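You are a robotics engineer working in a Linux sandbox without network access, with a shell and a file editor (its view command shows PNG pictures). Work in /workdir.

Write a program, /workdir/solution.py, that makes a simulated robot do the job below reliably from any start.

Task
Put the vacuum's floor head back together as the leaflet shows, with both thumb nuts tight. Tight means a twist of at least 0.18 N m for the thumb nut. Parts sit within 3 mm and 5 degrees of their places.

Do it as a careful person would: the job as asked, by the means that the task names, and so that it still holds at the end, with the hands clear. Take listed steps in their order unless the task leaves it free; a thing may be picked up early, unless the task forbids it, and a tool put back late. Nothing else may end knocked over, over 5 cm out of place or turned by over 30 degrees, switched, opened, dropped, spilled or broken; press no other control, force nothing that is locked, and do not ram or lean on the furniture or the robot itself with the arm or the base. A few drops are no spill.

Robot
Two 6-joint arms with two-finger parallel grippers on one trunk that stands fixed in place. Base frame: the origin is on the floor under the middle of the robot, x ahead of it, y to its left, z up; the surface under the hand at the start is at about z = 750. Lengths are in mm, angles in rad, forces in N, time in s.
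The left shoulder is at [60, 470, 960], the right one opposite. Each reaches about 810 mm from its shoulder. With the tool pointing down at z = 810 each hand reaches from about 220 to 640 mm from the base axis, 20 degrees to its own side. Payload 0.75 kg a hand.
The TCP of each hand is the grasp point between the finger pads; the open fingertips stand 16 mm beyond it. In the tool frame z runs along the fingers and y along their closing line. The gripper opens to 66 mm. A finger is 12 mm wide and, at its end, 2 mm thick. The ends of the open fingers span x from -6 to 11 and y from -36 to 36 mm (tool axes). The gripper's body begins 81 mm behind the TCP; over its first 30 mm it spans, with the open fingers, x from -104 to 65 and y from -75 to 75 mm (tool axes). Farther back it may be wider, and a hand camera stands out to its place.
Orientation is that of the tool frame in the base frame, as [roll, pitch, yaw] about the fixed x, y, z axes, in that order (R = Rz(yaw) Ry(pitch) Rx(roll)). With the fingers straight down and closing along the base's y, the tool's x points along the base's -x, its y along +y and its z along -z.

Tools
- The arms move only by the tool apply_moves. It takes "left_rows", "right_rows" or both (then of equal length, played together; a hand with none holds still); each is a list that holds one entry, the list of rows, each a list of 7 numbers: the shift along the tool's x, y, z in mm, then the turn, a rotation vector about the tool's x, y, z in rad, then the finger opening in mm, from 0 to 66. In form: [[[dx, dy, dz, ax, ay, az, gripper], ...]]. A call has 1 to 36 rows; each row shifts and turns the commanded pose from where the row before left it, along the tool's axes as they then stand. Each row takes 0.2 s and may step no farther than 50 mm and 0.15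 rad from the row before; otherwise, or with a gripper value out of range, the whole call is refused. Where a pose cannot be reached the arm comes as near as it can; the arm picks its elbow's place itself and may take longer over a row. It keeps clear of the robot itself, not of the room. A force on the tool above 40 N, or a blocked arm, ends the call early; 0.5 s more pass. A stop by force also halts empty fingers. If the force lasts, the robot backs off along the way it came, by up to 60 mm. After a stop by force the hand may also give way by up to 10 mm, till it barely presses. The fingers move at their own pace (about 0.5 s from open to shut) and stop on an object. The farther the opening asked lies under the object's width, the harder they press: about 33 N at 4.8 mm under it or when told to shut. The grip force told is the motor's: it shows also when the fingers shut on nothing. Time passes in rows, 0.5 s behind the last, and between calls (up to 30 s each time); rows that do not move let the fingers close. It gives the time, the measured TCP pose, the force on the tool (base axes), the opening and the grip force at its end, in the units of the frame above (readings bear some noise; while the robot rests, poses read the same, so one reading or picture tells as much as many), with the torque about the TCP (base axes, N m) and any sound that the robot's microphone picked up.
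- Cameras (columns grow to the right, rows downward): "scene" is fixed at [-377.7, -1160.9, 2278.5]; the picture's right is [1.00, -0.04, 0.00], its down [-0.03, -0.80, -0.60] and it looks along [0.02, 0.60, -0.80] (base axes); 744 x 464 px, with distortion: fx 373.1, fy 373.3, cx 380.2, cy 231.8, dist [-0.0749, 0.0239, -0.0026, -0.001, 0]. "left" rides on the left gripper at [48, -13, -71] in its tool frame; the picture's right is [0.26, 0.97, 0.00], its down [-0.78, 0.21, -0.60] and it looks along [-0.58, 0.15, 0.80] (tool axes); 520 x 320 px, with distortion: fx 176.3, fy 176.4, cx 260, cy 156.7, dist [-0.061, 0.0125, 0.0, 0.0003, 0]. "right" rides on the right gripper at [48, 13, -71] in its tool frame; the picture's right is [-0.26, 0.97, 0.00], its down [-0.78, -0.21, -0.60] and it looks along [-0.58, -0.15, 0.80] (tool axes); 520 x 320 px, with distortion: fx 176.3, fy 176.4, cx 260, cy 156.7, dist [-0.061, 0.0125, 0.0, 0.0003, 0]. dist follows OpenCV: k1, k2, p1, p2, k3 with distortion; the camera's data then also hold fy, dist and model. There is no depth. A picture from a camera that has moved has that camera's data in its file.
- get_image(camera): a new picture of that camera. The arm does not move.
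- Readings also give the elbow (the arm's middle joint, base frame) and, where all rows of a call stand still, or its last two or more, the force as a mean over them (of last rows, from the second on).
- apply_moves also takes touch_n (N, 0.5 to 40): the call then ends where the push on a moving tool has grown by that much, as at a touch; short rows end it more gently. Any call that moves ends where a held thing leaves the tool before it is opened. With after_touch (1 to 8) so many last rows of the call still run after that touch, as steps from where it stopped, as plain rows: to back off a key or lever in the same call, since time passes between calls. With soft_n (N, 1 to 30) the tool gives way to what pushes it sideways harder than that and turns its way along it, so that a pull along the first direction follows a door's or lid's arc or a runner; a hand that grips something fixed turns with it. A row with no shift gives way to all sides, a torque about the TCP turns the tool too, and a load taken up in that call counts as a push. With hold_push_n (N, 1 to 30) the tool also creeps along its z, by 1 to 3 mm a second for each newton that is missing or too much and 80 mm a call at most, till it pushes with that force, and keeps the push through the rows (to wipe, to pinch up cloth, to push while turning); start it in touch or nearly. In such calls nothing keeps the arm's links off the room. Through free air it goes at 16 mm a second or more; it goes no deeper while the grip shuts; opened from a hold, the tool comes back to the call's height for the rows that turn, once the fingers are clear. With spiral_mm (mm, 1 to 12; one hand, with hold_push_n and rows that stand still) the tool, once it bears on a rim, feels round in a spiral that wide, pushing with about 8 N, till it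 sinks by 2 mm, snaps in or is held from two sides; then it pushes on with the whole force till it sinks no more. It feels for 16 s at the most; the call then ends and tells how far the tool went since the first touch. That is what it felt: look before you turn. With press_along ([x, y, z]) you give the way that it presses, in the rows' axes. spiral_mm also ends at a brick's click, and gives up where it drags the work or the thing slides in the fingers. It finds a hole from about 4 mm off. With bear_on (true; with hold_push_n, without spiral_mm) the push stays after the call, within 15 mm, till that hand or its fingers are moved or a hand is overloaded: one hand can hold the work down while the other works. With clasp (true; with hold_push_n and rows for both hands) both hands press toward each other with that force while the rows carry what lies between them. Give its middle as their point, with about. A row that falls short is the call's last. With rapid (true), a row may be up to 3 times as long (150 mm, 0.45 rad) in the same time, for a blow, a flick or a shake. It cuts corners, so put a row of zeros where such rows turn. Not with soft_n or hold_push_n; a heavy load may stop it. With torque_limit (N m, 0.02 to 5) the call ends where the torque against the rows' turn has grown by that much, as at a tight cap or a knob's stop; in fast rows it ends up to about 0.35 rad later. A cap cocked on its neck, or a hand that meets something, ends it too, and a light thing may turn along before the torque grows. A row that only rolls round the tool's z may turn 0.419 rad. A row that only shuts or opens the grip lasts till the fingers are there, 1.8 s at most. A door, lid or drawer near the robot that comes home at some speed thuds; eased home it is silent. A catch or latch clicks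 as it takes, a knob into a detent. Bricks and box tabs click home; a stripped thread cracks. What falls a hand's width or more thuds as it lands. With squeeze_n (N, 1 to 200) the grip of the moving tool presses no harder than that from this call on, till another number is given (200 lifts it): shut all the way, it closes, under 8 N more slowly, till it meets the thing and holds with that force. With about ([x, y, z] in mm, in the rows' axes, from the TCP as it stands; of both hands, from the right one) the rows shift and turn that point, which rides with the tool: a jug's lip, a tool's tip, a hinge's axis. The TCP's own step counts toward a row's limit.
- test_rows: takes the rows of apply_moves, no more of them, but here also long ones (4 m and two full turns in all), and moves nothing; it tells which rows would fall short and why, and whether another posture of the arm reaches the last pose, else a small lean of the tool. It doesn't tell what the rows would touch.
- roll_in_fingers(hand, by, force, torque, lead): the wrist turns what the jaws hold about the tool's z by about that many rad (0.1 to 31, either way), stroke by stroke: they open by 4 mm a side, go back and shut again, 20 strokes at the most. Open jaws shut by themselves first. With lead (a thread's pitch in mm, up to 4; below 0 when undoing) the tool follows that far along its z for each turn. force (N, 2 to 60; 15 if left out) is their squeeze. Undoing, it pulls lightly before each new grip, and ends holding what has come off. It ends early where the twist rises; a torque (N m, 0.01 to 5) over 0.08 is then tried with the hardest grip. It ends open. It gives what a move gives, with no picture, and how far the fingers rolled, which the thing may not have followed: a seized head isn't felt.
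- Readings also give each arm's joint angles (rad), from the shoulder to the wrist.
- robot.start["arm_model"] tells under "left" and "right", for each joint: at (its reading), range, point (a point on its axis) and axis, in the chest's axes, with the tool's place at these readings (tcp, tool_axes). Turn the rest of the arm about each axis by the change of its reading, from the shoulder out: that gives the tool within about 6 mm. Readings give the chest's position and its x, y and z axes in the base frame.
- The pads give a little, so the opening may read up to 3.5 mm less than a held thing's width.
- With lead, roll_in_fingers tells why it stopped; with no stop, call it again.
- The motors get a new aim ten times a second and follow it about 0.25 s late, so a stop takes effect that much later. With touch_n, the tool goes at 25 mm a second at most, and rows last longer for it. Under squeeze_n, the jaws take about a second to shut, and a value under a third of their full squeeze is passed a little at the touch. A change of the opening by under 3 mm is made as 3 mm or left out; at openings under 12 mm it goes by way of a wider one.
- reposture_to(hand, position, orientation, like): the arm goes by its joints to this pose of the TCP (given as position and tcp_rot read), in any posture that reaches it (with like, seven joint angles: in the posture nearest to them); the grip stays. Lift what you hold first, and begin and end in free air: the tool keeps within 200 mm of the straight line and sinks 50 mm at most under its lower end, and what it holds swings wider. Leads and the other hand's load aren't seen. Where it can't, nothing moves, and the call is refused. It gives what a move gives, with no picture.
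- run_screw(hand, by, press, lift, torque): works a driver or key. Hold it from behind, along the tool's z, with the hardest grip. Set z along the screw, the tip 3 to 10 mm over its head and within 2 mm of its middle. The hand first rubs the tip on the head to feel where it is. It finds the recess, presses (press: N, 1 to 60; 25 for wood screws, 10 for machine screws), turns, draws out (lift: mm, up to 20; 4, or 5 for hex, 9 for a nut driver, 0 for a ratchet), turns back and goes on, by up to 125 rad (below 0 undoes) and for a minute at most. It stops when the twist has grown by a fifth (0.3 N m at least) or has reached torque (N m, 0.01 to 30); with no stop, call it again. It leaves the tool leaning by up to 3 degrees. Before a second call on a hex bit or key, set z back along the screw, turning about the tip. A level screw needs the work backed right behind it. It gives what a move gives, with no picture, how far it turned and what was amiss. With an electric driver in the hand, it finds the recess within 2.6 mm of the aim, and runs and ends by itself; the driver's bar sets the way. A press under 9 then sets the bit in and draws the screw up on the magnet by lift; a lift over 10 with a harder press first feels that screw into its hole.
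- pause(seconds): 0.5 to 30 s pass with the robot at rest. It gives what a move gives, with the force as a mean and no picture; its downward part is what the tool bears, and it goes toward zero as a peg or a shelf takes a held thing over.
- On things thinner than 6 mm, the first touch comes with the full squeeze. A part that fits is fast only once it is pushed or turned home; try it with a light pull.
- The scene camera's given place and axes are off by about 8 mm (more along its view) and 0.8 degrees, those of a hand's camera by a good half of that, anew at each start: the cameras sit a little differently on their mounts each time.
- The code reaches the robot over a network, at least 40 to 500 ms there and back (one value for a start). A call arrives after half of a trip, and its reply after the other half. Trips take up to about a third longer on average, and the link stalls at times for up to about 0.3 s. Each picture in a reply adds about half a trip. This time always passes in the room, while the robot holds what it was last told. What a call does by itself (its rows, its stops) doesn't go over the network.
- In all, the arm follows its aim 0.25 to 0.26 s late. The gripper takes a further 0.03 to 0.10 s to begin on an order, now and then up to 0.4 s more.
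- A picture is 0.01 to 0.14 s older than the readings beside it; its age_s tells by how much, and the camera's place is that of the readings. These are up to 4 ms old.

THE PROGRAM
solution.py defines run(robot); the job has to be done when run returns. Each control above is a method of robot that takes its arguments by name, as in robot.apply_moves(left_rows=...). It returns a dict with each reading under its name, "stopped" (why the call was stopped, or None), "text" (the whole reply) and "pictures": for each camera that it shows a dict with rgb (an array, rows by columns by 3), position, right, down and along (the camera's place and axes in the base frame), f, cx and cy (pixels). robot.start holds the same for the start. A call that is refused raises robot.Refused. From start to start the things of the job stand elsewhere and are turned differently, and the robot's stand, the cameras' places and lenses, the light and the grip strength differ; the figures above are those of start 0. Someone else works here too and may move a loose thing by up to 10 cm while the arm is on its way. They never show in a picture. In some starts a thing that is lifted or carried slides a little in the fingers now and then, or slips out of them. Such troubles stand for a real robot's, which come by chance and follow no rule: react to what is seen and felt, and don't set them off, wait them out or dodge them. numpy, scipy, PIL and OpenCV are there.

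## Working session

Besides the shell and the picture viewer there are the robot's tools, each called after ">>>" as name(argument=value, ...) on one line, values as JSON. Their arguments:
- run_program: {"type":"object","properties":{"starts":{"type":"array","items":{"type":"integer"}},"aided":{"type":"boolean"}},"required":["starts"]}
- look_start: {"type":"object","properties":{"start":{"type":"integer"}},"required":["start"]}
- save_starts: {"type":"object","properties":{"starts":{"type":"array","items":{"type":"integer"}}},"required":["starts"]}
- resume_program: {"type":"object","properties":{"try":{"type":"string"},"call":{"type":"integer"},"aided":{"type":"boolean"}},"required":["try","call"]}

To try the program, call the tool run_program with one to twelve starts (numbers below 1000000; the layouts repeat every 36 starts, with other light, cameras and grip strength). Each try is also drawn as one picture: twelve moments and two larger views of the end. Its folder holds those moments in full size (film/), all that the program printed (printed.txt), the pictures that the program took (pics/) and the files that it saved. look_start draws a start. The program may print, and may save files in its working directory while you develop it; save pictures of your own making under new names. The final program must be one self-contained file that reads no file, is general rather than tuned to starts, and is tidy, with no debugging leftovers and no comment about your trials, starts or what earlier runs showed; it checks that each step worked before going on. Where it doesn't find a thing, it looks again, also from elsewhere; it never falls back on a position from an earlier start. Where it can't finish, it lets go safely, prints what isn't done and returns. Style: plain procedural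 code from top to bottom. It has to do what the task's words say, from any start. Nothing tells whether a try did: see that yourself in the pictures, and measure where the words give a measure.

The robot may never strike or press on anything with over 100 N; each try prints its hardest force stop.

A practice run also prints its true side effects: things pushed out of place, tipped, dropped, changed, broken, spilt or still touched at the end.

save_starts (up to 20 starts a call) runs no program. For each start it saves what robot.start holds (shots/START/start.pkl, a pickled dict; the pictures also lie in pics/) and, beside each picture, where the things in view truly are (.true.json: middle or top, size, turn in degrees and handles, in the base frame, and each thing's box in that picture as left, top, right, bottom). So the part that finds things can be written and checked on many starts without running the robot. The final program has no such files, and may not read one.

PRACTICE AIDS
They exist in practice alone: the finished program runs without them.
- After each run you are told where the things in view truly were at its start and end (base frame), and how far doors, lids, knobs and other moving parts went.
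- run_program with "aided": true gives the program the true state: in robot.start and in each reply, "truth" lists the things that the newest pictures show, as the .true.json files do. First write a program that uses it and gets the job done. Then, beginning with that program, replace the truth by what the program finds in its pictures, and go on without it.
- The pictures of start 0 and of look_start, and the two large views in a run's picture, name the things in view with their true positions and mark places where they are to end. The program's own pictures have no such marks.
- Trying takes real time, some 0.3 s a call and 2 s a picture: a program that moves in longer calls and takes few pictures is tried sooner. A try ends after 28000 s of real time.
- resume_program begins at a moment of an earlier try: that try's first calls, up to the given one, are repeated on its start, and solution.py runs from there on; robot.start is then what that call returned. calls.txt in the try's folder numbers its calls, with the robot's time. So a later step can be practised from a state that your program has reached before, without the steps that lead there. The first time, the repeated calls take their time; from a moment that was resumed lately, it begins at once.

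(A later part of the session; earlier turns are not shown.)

```bash
cd /workdir; cat src/d_model.py src/e_find.py src/f_detect.py
```

```text
# ---------------------------------------------------------------- the parts' shapes

def prism(corners, low, high, axes=(0, 1, 2), smooth=False):
    """A convex solid: its face planes, its corners, and its edges with the normals on both sides."""
    A, count = np.eye(3)[list(axes)], len(corners)
    foot, top = [np.c_[corners, np.full(count, z)] @ A for z in (low, high)]
    normals = unit(np.c_[(np.roll(corners, -1, 0) - corners)[:, ::-1] * [1, -1], np.zeros(count)]) @ A
    edges = []
    for i in range(count):
        edges += [(foot[i - 1], foot[i], normals[i - 1], -A[2], False),
                  (top[i - 1], top[i], normals[i - 1], A[2], False),
                  (foot[i], top[i], normals[i - 1], normals[i], smooth)]
    planes = np.r_[np.c_[normals, (normals * foot).sum(1)], [[*-A[2], -low], [*A[2], high]]]
    return SimpleNamespace(planes=planes, corners=np.r_[foot, top], edges=edges)


def box(x0, x1, y0, y1, z0, z1):
    y0, y1 = sorted((y0, y1))
    return prism(np.array([(x0, y0), (x1, y0), (x1, y1), (x0, y1)], float), z0, z1)


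def cylinder(radius, low, high, axes=(0, 1, 2), centre=(0, 0), sides=24):
    angles = np.arange(sides) * 2 * np.pi / sides
    return prism(centre + radius * np.c_[np.cos(angles), np.sin(angles)], low, high, axes, smooth=True)


def depth_in(solids, points):
    """How far points lie inside the solids; below zero outside."""
    return np.max([(solid.planes[:, 3] - points @ solid.planes[:, :3].T).min(-1) for solid in solids], 0)


def shape(solids, spacing):
    """A union of solids, with points along those of their edges that are edges of the whole."""
    edges = [edge for solid in solids for edge in solid.edges]
    counts = [max(1, int(norm(edge[1] - edge[0]) / spacing)) for edge in edges]
    a, b, one, two, smooth = [np.repeat([edge[k] for edge in edges], counts, 0) for k in range(5)]
    points = a + np.concatenate([(np.arange(count) + .5) / count for count in counts])[:, None] * (b - a)
    filled = sum(depth_in(solids, points + .15 * (i * one + j * two)) > 0 for i, j in ((1, 1), (1, -1), (-1, 1)))
    keep = (filled == 0) | (filled == 2) & ~smooth
    corners = np.vstack([solid.corners for solid in solids])
    return SimpleNamespace(solids=solids, hull=corners[ConvexHull(corners).vertices], points=points[keep], along=unit(b - a)[keep], one=one[keep],
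                           two=two[keep], smooth=smooth[keep], hollow=filled[keep] == 2,
                           size=norm(points).max())


def both_sides(*boxes):
    return [box(x0, x1, side * y0, side * y1, z0, z1) for x0, x1, y0, y1, z0, z1 in boxes for side in (1, -1)]


ALONG_X = (1, 2, 0)
SHAPES = {
    "housing": shape([box(-90.2, 30.1, -125.1, 125.1, 0, 4.2), box(-90.2, -86, -125.1, 125.1, 4.2, 39.6),
                      box(-38, -33.9, -125.1, 125.1, 4.2, 39.6), box(-33.9, 30.1, -80.6, 80.6, 4.2, 30),
                      *both_sides(*[(x0, x1, y0, y1, 4.2, 39.6) for x0, x1 in ((-86, -82.2), (-41.8, -38))
                                    for y0, y1 in ((107, 109.9), (122.9, 125.1))]),
                      *both_sides((-33.9, 30.1, 116, 125.1, 4.2, 30), (-33.9, -24, 89.3, 107.3, 4.2, 30),
                                  (20, 30.1, 89.3, 107.3, 4.2, 30)),
                      *both_sides(*[(x0, x1, y0, y1, 4.2, z) for y0, y1 in ((80.6, 89.3), (107.3, 116))
                                    for x0, x1, z in ((-33.9, -5.5, 30), (-5.5, 1.5, 23), (1.5, 30.1, 30))]),
                      *[cylinder(2.9, 30, 44.5, centre=(-2, y), sides=12) for y in (52.3, -52.3)]], 3),
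    "block": shape([box(-5.8, 5.8, -23.45, 23.45, -17.4, -1.8), *both_sides((-5.8, 5.8, 4.7, 23.45, -1.8, 17.4))], 2),
    "roller": shape([cylinder(13.7, -102.7, 102.7, ALONG_X), cylinder(3.9, -119.9, 119.9, ALONG_X, sides=12)], 3),
    "wheel": shape([cylinder(19.5, -6.5, 6.5, ALONG_X), cylinder(13, -6.9, 6.9, ALONG_X),
                    cylinder(2.8, -15.8, 15.8, ALONG_X, sides=12)], 2),
    "plate": shape([box(-60.3, -47.7, -125.2, 125.2, 6, 6.5), box(-16.3, .1, -125.2, 125.2, 6, 6.5),
                    box(-3, .1, -125.2, 125.2, -4.7, 6), box(.1, 60.3, -88, 88, -4.7, -4.2),
                    box(.1, 57.2, -14, 14, -4.2, 5.6),
                    *both_sides((-47.7, -16.3, 31.7, 38.3, 6, 6.5), (-47.7, -16.3, 101.9, 125.2, 6, 6.5),
                                (.1, 60.3, 108.4, 125.2, -4.7, -4.2), (.1, 6.5, 88, 108.4, -4.7, -4.2),
                                (50, 60.3, 88, 108.4, -4.7, -4.2)),
                    *[cylinder(3.5, -4.5, -4, centre=(28.1, y), sides=12) for y in (52, -52)]], 3),
    "nut": shape([cylinder(12.85, -6, 5.8), cylinder(2.9, -6.2, 6, sides=12)], 2)}


# ---------------------------------------------------------------- fitting shapes to pictures

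def hidden(solids, eye, points):
    """Which points cannot be seen from eye for the solids between."""
    way, result = unit(eye - points), np.zeros(len(points), bool)
    for solid in solids:
        slope = way @ solid.planes[:, :3].T + 1e-9
        reach = (solid.planes[:, 3] - .05 - points @ solid.planes[:, :3].T) / slope
        result |= np.where(slope < 0, reach, .4).max(1).clip(.4) < np.where(slope > 0, reach, 1e9).min(1)
    return result


def edges_seen(view, kind, T, others=()):
    """The points on a part's edges that a picture should show, their pixels and the normals there."""
    form, eye = SHAPES[kind], carry(inv(T), view.cam[:3, 3])
    one, two = [((eye - form.points) * normal).sum(1) > 0 for normal in (form.one, form.two)]
    ok = np.where(form.smooth, one != two, one | two | form.hollow)
    points = carry(T, form.points)
    pixels = project(view, points)
    along = project(view, points + .5 * form.along @ T[:3, :3].T) - pixels
    ok &= (sample(view.free, pixels, 0) > .99) & (norm(along) > .1) & (carry(inv(view.cam), points)[:, 2] > 20)
    ok[ok] = ~hidden(form.solids, eye, form.points[ok])
    for other in others:
        back = inv(other.T)
        ok[ok] = ~hidden(SHAPES[other.kind].solids, carry(back, view.cam[:3, 3]), carry(back, points[ok]))
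    return points[ok], pixels[ok], unit(along[ok])[:, ::-1] * [1, -1]


def edges_across(view, pixels, normals, reach):
    """Looks along the normals in half pixels: the steps, and at each where its edge lies and how clear it is."""
    steps = np.arange(-reach - 1, reach + 1.01, .5)
    profile = sum(sample(view.smooth, (pixels + aside * normals[:, ::-1] * [1, -1])[:, None]
                         + steps[:, None] * normals[:, None]) for aside in (-1.2, 0, 1.2)) / 3
    slope = norm(profile[:, 2:] - profile[:, :-2])
    before, at, after = slope[:, :-2], slope[:, 1:-1], slope[:, 2:]
    offsets = steps[2:-2] + np.clip(.25 * (before - after) / np.minimum(before - 2 * at + after, -1e-6), -.5, .5)
    contrast = at / (40 + profile[:, 2:-2].mean(2))
    return offsets, np.sqrt(np.clip((contrast - .02) / .2, 0, 1)) * ((at >= after) & (at > before))


def pixel_slopes(view, points, normals, frame):
    """How far the pixels move along their normals as the points shift and turn with frame."""
    pixels = project(view, points)
    slopes = np.stack([((project(view, points + .1 * axis) - pixels) * normals).sum(1) / .1
                       for axis in frame[:3, :3].T], 1)
    return np.c_[slopes, np.cross(carry(inv(frame), points), slopes)]


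def search(kind, T, views, spread, others, frame, reach=22):
    """The shift and turn in frame's axes, of about the size spread, that lays most edges on the pictures'."""
    clear, J = [], []
    for view in views:
        points, pixels, normals = edges_seen(view, kind, T, others)
        if len(points):
            clear.append(edges_across(view, pixels, normals, reach)[1])
            J.append(pixel_slopes(view, points, normals, frame))
    if not J:
        return np.zeros(6)
    every = sum(map(len, J)) // 400 + 1
    clear, J = np.vstack(clear)[::every].astype(np.float32), np.vstack(J)[::every]
    dice = np.random.default_rng(0)
    errors = np.r_[np.zeros((1, 6)), dice.normal(size=(3000, 6)) * spread]
    for blur, keep in ((1.4, 60), (1.1, 20), (.8, 5), (.6, 1)):
        support = np.minimum(cv2.GaussianBlur(clear, (13, 1), 2 * blur) * blur * 5, 1)
        columns = np.clip(np.round(2 * (errors @ J.T + reach)).astype(int), 0, 4 * reach)
        scores = support[np.arange(len(J)), columns].mean(1) - .006 * norm(errors / spread) ** 2
        best = errors[np.argsort(-scores)[:keep]]
        stride = np.minimum(np.array(spread) / 3, .7 * blur / (np.sqrt((J ** 2).mean(0)) + 1e-9))
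        errors = np.r_[best, np.repeat(best, 900 // keep, 0) + dice.normal(size=(900, 6)) * stride]
    return best[0]


def fit(kind, T, views, spread, others=(), frame=None):
    """Fits a part's edges to the pictures. spread is how far it may shift and turn in frame's axes.

    Gives the pose, the share of its edges that the pictures bear out, and how many points were seen."""
    frame, spread = pose(T[:3, 3]) if frame is None else frame, np.maximum(spread, 1e-5)
    held, error = inv(frame) @ T, search(kind, T, views, spread, others, frame)
    for reach in (3, 2, 1.5, 1.5, 1.5):
        moved = frame @ pose(error[:3], turn(error[3:]))
        H, g, borne, count = np.diag(spread ** -2), -error / spread ** 2, 0, 0
        for view in views:
            points, pixels, normals = edges_seen(view, kind, moved @ held, others)
            if len(points) < 5:
                continue
            offsets, clear = edges_across(view, pixels, normals, reach)
            nearest = np.arange(len(points)), (clear * np.exp(-.5 * (offsets / (.6 * reach)) ** 2)).argmax(1)
            off, clear = offsets[nearest], clear[nearest]
            J = pixel_slopes(view, points, normals, pose(moved[:3, 3], frame))
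            JW = J.T * clear / (1 + (off / (.4 * reach)) ** 2) ** 2 / (.25 * reach ** 2)
            H, g = H + JW @ J, g + JW @ off
            borne, count = borne + (clear * np.exp(-off ** 2)).sum(), count + len(points)
        error = error + np.linalg.solve(H, g)
    return frame @ pose(error[:3], turn(error[3:])) @ held, borne / max(count, 1), count


# ---------------------------------------------------------------- finding the board

def view_of(hand, place, distance, yaw):
    """A picture of a place on the board, or none if the arm cannot get there."""
    T = vantage(hand, place, distance, yaw * SIDE[hand])
    if T is None:
        return []
    S.grip[hand] = S.grip[hand] if S.held else 66
    travel(hand, T)
    return [look(hand)]


def find_board(hand):
    """Measures the camera's mount, and finds the board by its mat and the red housing."""
    views = []
    for x, y, yaw in ((-40, 100, -.5), (-30, 170, -1.57), (-100, 60, 0), (-30, 60, -1.57), (-80, 260, -1.2)):
        T = vantage(hand, (x, y * SIDE[hand], 0), 300, yaw * SIDE[hand])
        if T is not None:
            travel(hand, T)
            views.append(photograph(hand))
        if T is not None and len(views) > 1:
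            find_mount(hand, views)
            known = S.cal.copy(), S.cov.copy()
            mask_fingers(views[-1])
            if locate(views[-1]).located and refit(S.housing, views[-1:], [2.5, 1.5, 0, 0, 0, .01]):
                return
            S.cal, S.cov = known
    raise Trouble("the board with the housing was not found")


def survey(hand):
    """Pictures of one hand's half of the board, from above."""
    places = ((0, 170, -1.57), (0, 40, -1.57), (0, 300, -1.57), (0, 420, -1.57), (-50, 260, 0), (-170, 230, 0))
    return [view for x, y, yaw in places for view in view_of(hand, (x, y * SIDE[hand], 0), 290, yaw)]


def begin(robot):
    S.robot, S.out, S.held, S.drag = robot, None, None, {}
    S.housing, S.parts = SimpleNamespace(kind="housing", T=flat(-1.5, 0)), []
    S.q, S.width, S.grip = {}, {}, {hand: 66 for hand in HANDS}
    read(robot.start)
    S.aim, S.looked = dict(S.q), dict(S.q)
    S.mount = {hand: inv(forward(hand, S.q[hand]) @ TIP) @ camera_of(robot.start["pictures"][hand]) for hand in HANDS}
    S.cal = np.r_[520, 0, 759, np.zeros(25)]
    S.cov = np.diag(np.r_[80, 80, 2, .05, np.tile([.025] * 6 + [4] * 3 + [.006] * 3, 2)] ** 2)


# ---------------------------------------------------------------- finding the parts

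CELL = 4
LATTICE = np.mgrid[-224:225:CELL, -476:477:CELL, -8:69:CELL].transpose(1, 2, 3, 0).astype(np.float32)
KINDS = ("plate", "roller", "nut", "wheel", "block")
# How a part can lie: its turn before the yaw, the range of yaws that differ, and how many to try.
RESTS = {"plate": [((0, 0, 0), 2 * np.pi, 60)], "roller": [((0, 0, 0), np.pi, 36)],
         "nut": [((0, 0, 0), 0, 1), ((0, .6, 0), 2 * np.pi, 8), ((0, np.pi / 2, 0), np.pi, 6)],
         "wheel": [((0, 0, 0), np.pi, 12), ((0, 1.06, 0), 2 * np.pi, 8)],
         "block": [((0, 0, 0), np.pi, 16), ((np.pi, 0, 0), np.pi, 16), ((0, np.pi / 2, 0), 2 * np.pi, 24)]}


def ramp(values, zero, one):
    return np.clip((values - zero) / (one - zero), 0, 1)


def likeness(view):
    """How much each pixel looks like each kind of part, by its colour against the mat's."""
    pixels = project(view, LINES[~RIM, 6])
    mat = sample(view.smooth, pixels)[sample(view.mat, pixels, 0) > .99]
    shade = np.log((view.smooth + 12) / ((np.median(mat, 0) if len(mat) else 100) + 12))
    light, red, green = shade.mean(2), shade[..., 0] - shade[..., 1], shade[..., 1] - shade[..., 2]
    return [ramp(light, .1, .3) * ramp(red + green, .4, .25),
            ramp(green + .8 * light, .5, .75) * ramp(red, .1, .3),
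            ramp(green - red, .3, .5) * ramp(red, .55, .35),
            ramp(2 * (red + green) - light, .6, 1) * ramp(red + green, .55, .35) * ramp(light, -.1, -.4),
            ramp(light + 2 * green, .15, .45) * ramp(green, .4, .27) * ramp(red, .3, .2)]


def votes(views):
    """For each kind, how well the pictures agree that it fills each cell of the lattice."""
    total, weights = np.zeros((len(KINDS), *LATTICE.shape[:3]), np.float32), .2
    for view in views:
        way = LATTICE - view.cam[:3, 3].astype(np.float32)
        pixels = project(view, LATTICE, view.cam.astype(np.float32))
        weight = sample(view.free, pixels, 0) * (unit(way) @ view.cam[:3, 2] > .4) * np.minimum(300 / norm(way), 1) ** 3
        total += np.array([sample(image.astype(np.float32), pixels) for image in likeness(view)]) * weight
        weights = weights + weight
    return total / weights


def filled(solids, T, margin):
    """The cells of the lattice that lie in solids at the pose T, or within margin of them."""
    corners, cells = carry(T, np.vstack([solid.corners for solid in solids])), np.zeros(LATTICE.shape[:3], bool)
    near = np.all((LATTICE > corners.min(0) - margin) & (LATTICE < corners.max(0) + margin), -1)
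    cells[near] = depth_in(solids, carry(inv(T), LATTICE[near])) > -margin
    return cells


def template(kind, R):
    """Points that a part turned by R fills, and points beside it that it leaves free, with their weights."""
    corners = SHAPES[kind].hull @ R.T
    points = np.mgrid[tuple(slice(low - margin, high + margin, 2) for low, high, margin
                            in zip(corners.min(0), corners.max(0), (12, 12, .5)))].transpose(1, 2, 3, 0)
    inside = depth_in(SHAPES[kind].solids, points @ R) > -(1.1 if kind == "plate" else 0)
    away = 2 * cv2.distanceTransform((~inside.any(2)).astype(np.uint8), cv2.DIST_L2, 3)
    beside = ((away > 3) & (away < 11))[..., None] & inside.any((0, 1))
    return points[inside | beside], (inside / inside.sum() - beside / beside.sum())[inside | beside]


def likely_poses(kind, volume, count):
    """The best few places for a part, each with its best turns, by laying its shape over the votes."""
    form, size = SHAPES[kind], (144, 270, 30)
    spectrum, rests = scipy.fft.rfftn(volume.astype(np.float32), size), []
    floor = 45 * (np.abs(carry(inv(S.housing.T), LATTICE)[..., :2] + [30, 0]) < [70, 135]).all(-1)
    for tilt, period, steps in RESTS[kind]:
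        points, weights = template(kind, turn(tilt))
        best, best_yaw = np.full(volume.shape, -1, np.float32), np.zeros(volume.shape, np.float32)
        for yaw in np.arange(steps) * period / steps:
            pattern = np.zeros(size, np.float32)
            np.add.at(pattern, tuple(np.round(-points @ turn(yaw * Z).T / CELL).astype(int).T), weights)
            scores = scipy.fft.irfftn(spectrum * scipy.fft.rfftn(pattern), size)[tuple(map(slice, volume.shape))]
            best_yaw[scores > best] = yaw
            best = np.maximum(best, scores)
        best -= ramp(LATTICE[..., 2] + (form.hull @ turn(tilt)[2]).min() - floor, 10, 40)
        rests.append((turn(tilt), best, best_yaw))
    places = []
    for _ in range(count):
        scores = np.max([best for _, best, _ in rests], 0)
        near = norm(LATTICE - LATTICE.reshape(-1, 3)[scores.argmax()])
        poses = []
        for R, best, best_yaw in rests:
            cell = np.unravel_index(np.where(near < 13, best, -1).argmax(), best.shape)
            poses.append((best[cell], flat(*LATTICE[cell], best_yaw[cell]) @ pose(R=R)))
            best[near < min(.9 * form.size + 6, 40)] = -1
        places.append(poses)
    return places


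def best_views(views, place):
    """The few pictures that show a place from nearest."""
    seeing = [view for view in views if sample(view.free, project(view, place[None]), 0)[0] > .99
              and unit(place - view.cam[:3, 3]) @ view.cam[:3, 2] > .4]
    return sorted(seeing, key=lambda view: norm(place - view.cam[:3, 3]))[:4]


def find_parts(views, kinds):
    """Looks in the pictures for one more part of each of the kinds listed, and adds those that it finds."""
    volumes = votes([view for view in views if view.located]) * ~filled([BOARD, *FIXTURES], np.eye(4), 1)
    for kind in sorted(set(kinds), key=KINDS.index):
        taken = np.any([filled(SHAPES[part.kind].solids, part.T, 5) for part in [S.housing, *S.parts]], 0)
        found = []
        for poses in likely_poses(kind, volumes[KINDS.index(kind)] * ~taken, kinds.count(kind) + 2):
            tries = []
            for rank, (score, T) in enumerate(poses):
                if score > max(.08, .6 * max(pose[0] for pose in poses)):
                    part = SimpleNamespace(kind=kind, T=T, done=False)
                    part.T, share, count = fit(kind, T, best_views(views, T[:3, 3]), LOOSE[kind], others(part), T)
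                    tries.append((score + share - .08 * (rank > 0), part))
                    part.dbg = (score, share, count)
            if tries:
                found.append(max(tries, key=lambda item: item[0]))
                found[-1][1].all = [p.dbg for _, p in tries]
        found.sort(key=lambda item: -item[0])
        S.parts += [part for score, part in found[:kinds.count(kind)]]
        S.dbg[kind] = [p for _, p in found]


LOOSE = {"plate": [4, 4, 3, .03, .08, .04], "roller": [5, 3, 3, 0, .03, .04], "nut": [2, 2, 3, .2, .2, 0],
         "wheel": [2.5, 2.5, 3, 0, .1, .15], "block": [2.5, 2.5, 3, .04, .04, .12]}
```

```bash
cd /workdir; cat src/g_plan.py src/h_hand.py
```

```text
# ---------------------------------------------------------------- planning a grip

BOARD = box(-190, 190, -440, 440, -9, 0)
FIXTURES = [*both_sides((-106, -94, 100, 138, 0, 8), (-106, -80, 126, 138, 0, 8),  # the housing's nest
                        (31, 43, 100, 138, 0, 8), (10, 43, 126, 138, 0, 8)),
            cylinder(19, 30, 94, ALONG_X, (0, 20), sides=12),  # the housing's neck
            *[box(x - 3, x + 3, y - 6, y + 6, 0, 5) for x in (-14, 14) for y in (225, 365)],  # chocks
            *[box(x - 3, x + 3, y - 12, y + 12, 0, 5) for x in (-95, -125) for y in (-210, -290)],
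            *[box(x0, x1, y - 5, y + 5, 0, z) for x0, x1, z in ((-15, 25, 19), (45, 105, 9)) for y in (-220, -370)]]
STANDING = {"block": 18, "wheel": 20, "roller": 15.5, "nut": 6, "plate": 7}  # height of the middle at rest


def clearance(points, but=None):
    """How far each point is from the parts and fixtures."""
    room = -depth_in(FIXTURES, points)
    for part in [S.housing, *S.parts]:
        form = SHAPES[part.kind]
        if part is not but and norm(points - part.T[:3, 3]).min() < form.size + 40:
            room = np.minimum(room, -depth_in(form.solids, carry(inv(part.T), points)))
    return room


def gripper(opening):
    """Points on the fingers and on the front of the gripper's body, about the fingertips."""
    back = np.array([0, 3, 6, 10, 14, 19, 24, 30, 37, 45, 55, 66.])[:, None, None]
    x, y = np.linspace(0, 1, 5)[:, None], np.linspace(0, 1, 3)
    finger = np.stack(np.broadcast_arrays(-4.5 - .37 * back + x * (9.5 + .57 * back),
                                          opening / 2 + .1 * back + y * (2 + .33 * back), -back), -1).reshape(-1, 3)
    body = np.mgrid[-107:63:13, -75:76:15, -97:-96].reshape(3, -1).T
    camera = np.mgrid[28:69:10, -35:36:14, -78:-77].reshape(3, -1).T
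    return np.r_[finger, finger * [1, -1, 1], body, camera]


def finger_room(T, opening, part):
    """How much room the gripper has at T, leaving aside the part that it takes."""
    points = carry(T, gripper(opening))
    floor = np.minimum(points[:, 2] + 9, -depth_in([BOARD], points)).min()
    return clearance(points, part).min() if floor > 1.2 else 0


def level(v):
    return unit(np.cross(Z, v) + 1e-6 * X)


def holds(part):
    """Where a part can be gripped: point, closing line, width, depth past the point, and if that suits its seat."""
    middle, (x, y, z) = part.T[:3, 3], part.T[:3, :3].T
    if part.kind == "block":
        return [(middle, x, 12, 8, True), (middle, x, 12, -4, False), (middle, y, 47, 0, False),
                (middle, y, 47, -9, False)]
    if part.kind == "wheel":
        return [(middle, x, 14, -9, True), (middle, level(x), 40, 1, False)]
    if part.kind == "roller":
        return [(middle + along * x, level(x), 30, 1, abs(along) < 20) for along in (0, 15, -15, 35, -35)]
    if part.kind == "plate":
        return [(carry(part.T, (13, 0, 0)), y, 28, 1.7, True)]
    across = level(z)
    return ([(middle, turn(a * z) @ across, 26, 2.5, True) for a in np.arange(6) * np.pi / 6]
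            + [(middle, across, 26, -1, False), (middle, z, 12, -4, False)])


def grasps(part):
    """All ways to take a part that an arm reaches with room for the fingers, the easiest first."""
    found = []
    for rank, (point, closing, width, depth, seats) in enumerate(holds(part)):
        if abs(closing[2]) > .3:
            continue
        for lean in np.arange(-7, 8) * np.pi / 28:
            z = turn(lean * closing) @ unit(closing * closing[2] - Z)
            for y in (closing, -closing):
                T = pose(point + depth * z, np.c_[np.cross(y, z), y, z]) @ flat(TIP[0, 3] * (part.kind == "nut"), 0)
                hands = [hand for hand in HANDS if reaches(hand, T, before(T), shifted(T, 30 * Z))]
                for spare in (18, 10, 6) if hands else ():
                    opening = min(66, width + spare)
                    room = finger_room(T, opening, part)
                    if room > 1.5:
                        cost = 4 * abs(lean) + 3 / min(room, 8) + 6 / spare + rank * (part.kind != "nut") / 2
                        found += [SimpleNamespace(hand=hand, T=T, opening=opening, width=width, seats=seats,
                                                  cost=cost + strain(hand, T)) for hand in hands]
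                        break
    return sorted(found, key=lambda grasp: grasp.cost)


def before(T):
    """The pose from which the fingers go in to T."""
    return backed(T, max(45, (58 - T[2, 3]) / -T[2, 2]))


def grip_of(part, tip):
    """The part's pose about the fingertips; a round part is turned in itself so that it counts as upright."""
    grip = inv(tip) @ part.T
    up = -grip[2, :3]
    if part.kind in ("wheel", "roller"):
        return grip @ pose(R=turn(np.arctan2(-up[1], up[2]) * X))
    if part.kind == "nut" and up[2] < 0:
        return grip @ pose(R=DOWN)
    return grip


def headings(kind):
    """The turns about z that leave a part looking the same."""
    return {"plate": [0], "nut": np.arange(12) * np.pi / 6}.get(kind, [0, np.pi])


def seating(hand, kind, grip, seat):
    """The strain and the pose of the easiest way into a seat for a part that is held so; or None."""
    options = []
    for yaw in headings(kind):
        T = seat.T @ flat(0, 0, 0, yaw)
        tip = S.housing.T @ T @ inv(grip)
        lean = np.arccos(min(1, -tip[2, 2]))
        if lean < {"nut": .25, "block": .3}.get(kind, .5) and reaches(hand, tip, shifted(tip, 40 * Z)):
            options.append((strain(hand, tip), T))
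    return min(options, key=lambda option: option[0], default=None)


def resting_poses(part, grip):
    """Turns in which a held part may be put down, with what each costs; upright is best."""
    poses = [(0, np.eye(3), STANDING[part.kind])]
    if part.kind == "block":
        poses += [(4, turn(a * Y), 6) for a in (np.pi / 2, -np.pi / 2)]
    return [(cost + 2 * (1 + (grip[:3, :3] @ R.T)[2, 2]), R, height) for cost, R, height in poses
            if (grip[:3, :3] @ R.T)[2, 2] < -.65]


def free_place(hand, part, grip, opening, taker):
    """A free place on the mat where a held part can be put down, best within the taker's reach."""
    spots = np.array([(x, y, 0.) for x in (-160, -145, -130, -70, -30, 10, 60, 110) for y in np.arange(-380, 381, 20)])
    room = np.min([clearance(spots + height * Z, part) for height in (3, 15)], 0)
    takes = np.array([reaches(taker, downward(spot), downward(spot + 60 * Z)) for spot in spots])
    costs = 20 * ~takes + norm(spots - part.T[:3, 3]) / 300 + 60 / np.clip(room, 1, 45) + (spots[:, 0] < -150) / 4
    poses, form = resting_poses(part, grip), SHAPES[part.kind]
    options = sorted((costs[i] + cost, i, k) for i in np.flatnonzero(room > 20) for k, (cost, _, _) in enumerate(poses))
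    for cost, i, k in options[:80]:
        places = [flat(*spots[i, :2], poses[k][2], yaw) @ pose(R=poses[k][1]) for yaw in np.arange(8) * np.pi / 4]
        places = [T for T in places if reaches(hand, T @ inv(grip), before(T @ inv(grip)))]
        for T in sorted(places, key=lambda T: strain(hand, T @ inv(grip))):
            points = carry(T, form.points[::5])
            if (clearance(points, part).min() > 6 and np.all(np.abs(points[:, :2]) < [182, 432])
                    and finger_room(T @ inv(grip), opening, part) > 5):
                return cost + strain(hand, T @ inv(grip)), T
    return None


def plan(part, seat):
    """A grasp that takes the part straight to its seat; failing that, one that takes it to a better place."""
    options = grasps(part)
    direct = []
    for grasp in options if seat else ():
        found = grasp.seats and grasp.hand in seat.hands and seating(grasp.hand, part.kind, grip_of(part, grasp.T), seat)
        if found and found[0] < 3:
            direct.append((grasp.cost + found[0], grasp))
    if direct:
        best = min(direct, key=lambda option: option[0])[1]
        best.direct = True
        return best
    best = None
    for grasp in options:
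        if best is not None and grasp.cost > best.total - 1.3:
            break
        taker = seat.hands[0] if seat else grasp.hand
        found = free_place(grasp.hand, part, grip_of(part, grasp.T), grasp.opening, taker)
        if found and (best is None or grasp.cost + found[0] < best.total):
            best, grasp.total, grasp.direct, grasp.taker = grasp, grasp.cost + found[0], False, taker
    if best is None:
        raise Trouble(f"there is no way to take the {part.kind}")
    return best


# ---------------------------------------------------------------- taking and putting down

def others(part):
    return [other for other in [S.housing, *S.parts]
            if other is not part and norm(other.T[:3, 3] - part.T[:3, 3]) < 300]


def refit(part, views, spread):
    """Measures a part anew; True if the pictures show it about where it was thought to be."""
    T, share, count = fit(part.kind, part.T, views, spread, others(part))
    note("refit", part, T, share, count, views)
    if share > .45 and count > 15:
        part.T = T
    return share > .45 and count > 15


def measure_held(hand, part):
    """Measures how the part sits between the fingers, and gives the picture."""
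    view = look(hand)
    part.T = view.tip @ part.grip
    spread = {"wheel": [1.5, .2, 1.5, .005, 0, .005], "nut": [1.5, .3, 1.5, .005, .02, 0]}.get(
        part.kind, [1.5, .5, 1.5, .02, .1, .02])
    T, share, count = fit(part.kind, part.T, [view], spread, others(part), view.tip)
    note("held", part, T, share, count, [view])
    if share > .4 and count > 15:
        part.T = T
        part.grip = grip_of(part, view.tip)
    return view


def take(part, seat):
    """Picks a part up, and gives the grasp."""
    for _ in range(3):
        grasp, guess = plan(part, seat), part.T
        S.grip[grasp.hand] = 66
        travel(grasp.hand, before(grasp.T))
        if not refit(part, [look(grasp.hand)], [3, 3, .7, .01, .01, .1]):
            raise Trouble(f"the {part.kind} is not where it was")
        grasp.T, error = part.T @ inv(guess) @ grasp.T, gap(guess, part.T)
        if (norm(error[:3]) < 6 and norm(error[3:]) < .2 and reaches(grasp.hand, grasp.T)
                and finger_room(grasp.T, grasp.opening, part) > 1):
            break
    else:
        raise Trouble(f"no grip on the {part.kind} was settled")
    hand, T = grasp.hand, grasp.T
    S.grip[hand] = grasp.opening
    glide(hand, before(T), backed(T, 22), speed=60)
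    for back in (14, 7):
        creep(hand, backed(T, back)[:3, 3])
    settle(hand, T[:3, 3], 1, .7)
    width = jaws(hand, 0)
    say("took", part.kind, hand, grasp.direct, G(tip_at(hand), T), "width", width)
    if not -5 < width - grasp.width < 3:
        raise Trouble(f"the fingers missed the {part.kind}")
    part.grip = grip_of(part, tip_at(hand))
    part.grip[1, 3] *= part.kind == "plate"
    S.held = part
    glide(hand, raised(hand, shifted(tip_at(hand), 25 * Z), 0), raised(hand, tip_at(hand), 75), speed=80)
    measure_held(hand, part)
    return grasp


def bring(hand, part, T, height):
    """Moves a held part to that height over the pose T, setting it straight first if need be."""
    tip = shifted(T, height * Z) @ inv(part.grip)
    if norm(gap(tip_at(hand), tip)[3:]) > .015:
        glide(hand, shifted(tip, 4 * Z), speed=40)
    settle(hand, tip[:3, 3])


def lower(hand, part, T, *heights):
    for height in heights:
        creep(hand, (shifted(T, height * Z) @ inv(part.grip))[:3, 3])
    part.T = tip_at(hand) @ part.grip


def let_go(hand, spare=8):
    """Opens the fingers a little and draws them back."""
    relax(hand)
    jaws(hand, min(66, S.width[hand] + 2 + spare))
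    S.held = None
    glide(hand, raised(hand, before(tip_at(hand)), 0), speed=50)


def put_down(hand, part, opening, taker):
    found = free_place(hand, part, part.grip, opening, taker)
    if found is None:
        raise Trouble(f"there is no free place for the {part.kind}")
    T = found[1]
    travel(hand, shifted(T, 30 * Z) @ inv(part.grip))
    measure_held(hand, part)
    bring(hand, part, T, 10)
    lower(hand, part, T, 4, -1)
    let_go(hand)
    part.T = T


# ---------------------------------------------------------------- the steps of the leaflet

def measure_housing(views):
    """Measures where the housing lies in its nest; by the sole plate, once that covers it."""
    cover = [part for part in S.parts if part.kind == "plate" and part.done]
    if cover:
        cover[0].T = S.housing.T @ flat(-30, 0, 37)
        found = refit(cover[0], views, [2.5, 1.5, .5, .003, .003, .01])
        S.housing.T = flat(*cover[0].T[:2, 3], 0, heading(cover[0].T[:3, 0])) @ flat(30, 0)
    else:
        S.housing.T = flat(-2.5, 0)
        found = refit(S.housing, views, [2.5, 1.5, 0, 0, 0, .01])
    if not found:
        raise Trouble("the housing is not in its nest")


def hover(hand, part, place, height):
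    """Holds the part over a pose in the housing and measures both."""
    travel(hand, shifted(S.housing.T @ place, height * Z) @ inv(part.grip))
    measure_housing([measure_held(hand, part)])


def insert_block(hand, part, place):
    """Dips one lower corner of the block into the slot, draws it into the slot's corner and stands it up."""
    side = SIDE[hand]
    corner, vertex = np.array([-38, 109.9 * side, 40]), np.array([23.5, -6 * side, -18])

    def at(x, y, z, tilt=1., rock=1., twist=.025):
        R = turn(-twist * side * Z) @ turn(.18 * tilt * side * X) @ turn(.09 * rock * Y)
        return pose(corner + [x, -y * side, z] - R @ vertex, R @ place[:3, :3])

    def tip(*where):
        return S.housing.T @ at(*where) @ inv(part.grip)

    for _ in range(3):
        hover(hand, part, at(-2, -3.5, 0), 10)
        bring(hand, part, S.housing.T @ at(-2, -3.5, 0), 3)
        creep(hand, tip(-2, -3.5, -2.5)[:3, 3])
        glide(hand, tip(1, 2, -4), tip(1.5, 2, -6, .8, 0), tip(1.5, 2, -7, .6, 0, -.03), tip(1.5, 2, -7.5, .3, 0, .03),
              tip(1, 1.5, -8, 0, 0, -.025), tip(1, 1, -9, 0, 0, 0), speed=15, free=False)
        measure_held(hand, part)
        say("block z", part.T[2, 3])
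        if part.T[2, 3] < 52:
            glide(hand, tip(-.5, -.5, -38, 0, 0, 0), speed=40, free=False)
            return let_go(hand)
        relax(hand)
        glide(hand, shifted(tip_at(hand), 15 * Z), speed=40)
    raise Trouble("the block does not enter its slot")


def insert_roller(hand, part, place):
    hover(hand, part, place, 38)
    T = S.housing.T @ place
    bring(hand, part, T, 28)
    lower(hand, part, T, 20, 14, 9)
    say("roller", G(part.T, T))
    let_go(hand, 2)


def insert_wheel(hand, part, place):
    hover(hand, part, place, 36)
    T = S.housing.T @ place
    bring(hand, part, T, 28)
    lower(hand, part, T, 20, 10, 4, 0)
    say("wheel", G(part.T, T))
    let_go(hand)


def feel_onto_stud(hand, part, T, mouth, tilt, reach, pull=(0, 0, 0), depth=9):
    """Draws a tilted hole over a stud's top in sweeps until it hooks on, then levels and sinks it.

    T is the part's pose with the hole's mouth on the stud's top. Gives how far it has sunk."""
    top = carry(T, mouth)
    across = -outward(hand, top)
    out = np.cross(across, Z)

    def at(ahead, aside, down, lean=1., twist=0., pulled=0.):
        R = turn(twist * Z) @ turn(lean * tilt) @ T[:3, :3]
        place = top + (ahead - .4 * np.clip(down, 0, 4)) * out + aside * across - down * Z + pulled * np.array(pull)
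        return pose(place - R @ mouth, R) @ inv(part.grip)

    def sunk():
        return top[2] - carry(tip_at(hand) @ part.grip, mouth)[2]

    glide(hand, at(-reach - 9, 0, -12), speed=40)
    glide(hand, at(-reach - 3, 0, -4), speed=20)
    for ahead in np.arange(-reach, reach + 1.5, 1.25):
        glide(hand, at(ahead - .6, 1.5 + reach, 3), at(ahead, -1.5 - reach, 3.5), speed=10, free=False)
        d = carry(tip_at(hand) @ part.grip, mouth) - top
        say("sweep", d @ out, d @ across, d[2])
        if sunk() > 2:
            glide(hand, at(ahead, 0, 6, .7, .02), at(ahead, 0, 8, .5, -.02, .5), at(0, 0, 9, .3, .015, 1),
                  at(0, 0, (9 + depth) / 2, 0, -.015, 1), at(0, 0, depth, 0, 0, .5), speed=10, free=False)
            break
    return sunk()


def insert_plate(hand, part, place):
    T = shifted(S.housing.T @ place, 15 * Z)
    for reach in (2.5, 4, 6):
        travel(hand, shifted(T, 15 * Z) @ inv(part.grip))
        measure_held(hand, part)
        sunk = feel_onto_stud(hand, part, T, np.array([28, 0, -7]), -.14 * Y, reach, -6 * X, 19)
        say("plate", G(T, tip_at(hand) @ part.grip))
        if sunk > 12:
            return let_go(hand)
        relax(hand)
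        glide(hand, shifted(tip_at(hand), 20 * Z), speed=30)
    raise Trouble("the plate does not go over the studs")
def twist(hand):
    """The torque with which the hand turns about its own z, as the motors tell it, in N m."""
    return -forward(hand, S.q[hand])[:3, 2] @ S.reply[hand + "_torque"]


def start_nut(hand, part, place):
    """Feels the held nut onto its stud, on which it slides down to the thread."""
    for _ in range(5):
        hover(hand, part, place, 26)
        T = shifted(S.housing.T @ place, -1.5 * np.cross(Z, outward(hand, place[:3, 3])))
        lower(hand, part, T, 20, 15, 10)
        say("nut at", G(S.housing.T @ place, part.T))
        down = -tip_at(hand)[2, :3]
        if not send(hand, [[0] * 6] * 5, hold_push_n=8, spiral_mm=4, press_along=down.tolist()):
            send(hand, [[*down, 0, 0, 0]] * 12, touch_n=.5)  # a stop takes the command back to the arm
        S.aim[hand] = S.q[hand].copy()
        measure_housing([measure_held(hand, part)])
        miss = gap(S.housing.T @ place, part.T)
        say("nut on", G(S.housing.T @ place, part.T))
        if miss[2] < 8 and norm(miss[:2]) < 4:
            jaws(hand, 35)
            S.held = None
            return
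        glide(hand, shifted(tip_at(hand), 20 * Z), speed=30)
    raise Trouble("the nut does not go onto its stud")


def grip_nut(hand, part, angle):
    """Winds the open hand back to that angle, sets the wrist's axis over the nut and shuts the fingers."""
    tip = tip_at(hand)
    lean = np.cross(tip[:3, 2], -Z)
    if norm(lean) > .04:
        glide(hand, nudge(tip, np.r_[0, 0, 0, lean]), speed=30)
    roll(hand, angle - .1)
    roll(hand, angle)
    part.T = flat(*part.T[:3, 3])
    if not refit(part, [look(hand)], [2, 2, 2, .01, .01, 0]):
        raise Trouble("the nut is not on its stud")
    tip = tip_at(hand)
    place = np.r_[part.T[:2, 3], max(part.T[2, 3] - 3.5, 38.5)] + TIP[0, 3] * tip[:3, 0]
    settle(hand, place, 1.8, .8)
    say("  nut", part.T[:3, 3], tip[:3, 3] - place, tip_at(hand)[:3, 3] - place, norm(tip[:2, 2]))
    if not 20 < jaws(hand, 0) < 28:
        raise Trouble("the fingers missed the nut")


def tighten(hand, part):
    """Runs the nut down in long strokes, then tightens it in small steps. Gives the twist reached."""
    snug = False
    for _ in range(16):
        grip_nut(hand, part, -1 if snug else -2.6)
        if snug and part.T[2, 3] < 41.5 and tip_at(hand)[2, 3] > 35.5:
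            twists = []
            while S.q[hand][5] < 1 and max(twists, default=0) < S.drag[hand] + .31:
                roll(hand, S.q[hand][5] + .07)
                twists.append(twist(hand))
                if S.width[hand] > 24.7 and twists[-1] > S.drag[hand] + .24:
                    break
            say("  twists", S.drag[hand], twists, S.width[hand])
            if max(twists) > S.drag[hand] + .24:
                return max(twists) - S.drag[hand]
            snug = max(twists) > S.drag[hand] + .1
        else:
            snug = roll(hand, 2.6, .22, torque_limit=.15) is not None
        jaws(hand, 35)
    raise Trouble("the nut does not get tight")


def measure_drag(hand):
    """What the wrist's own friction reads as while it turns freely."""
    readings = []
    for _ in range(6):
        roll(hand, S.q[hand][5] + .07)
        readings.append(twist(hand))
    say("drag", readings)
    S.drag[hand] = np.mean(sorted(readings)[2:])


def insert_nut(hand, part, place):
    measure_drag(hand)
    start_nut(hand, part, place)
    say("tight", tighten(hand, part))
    let_go(hand)
```

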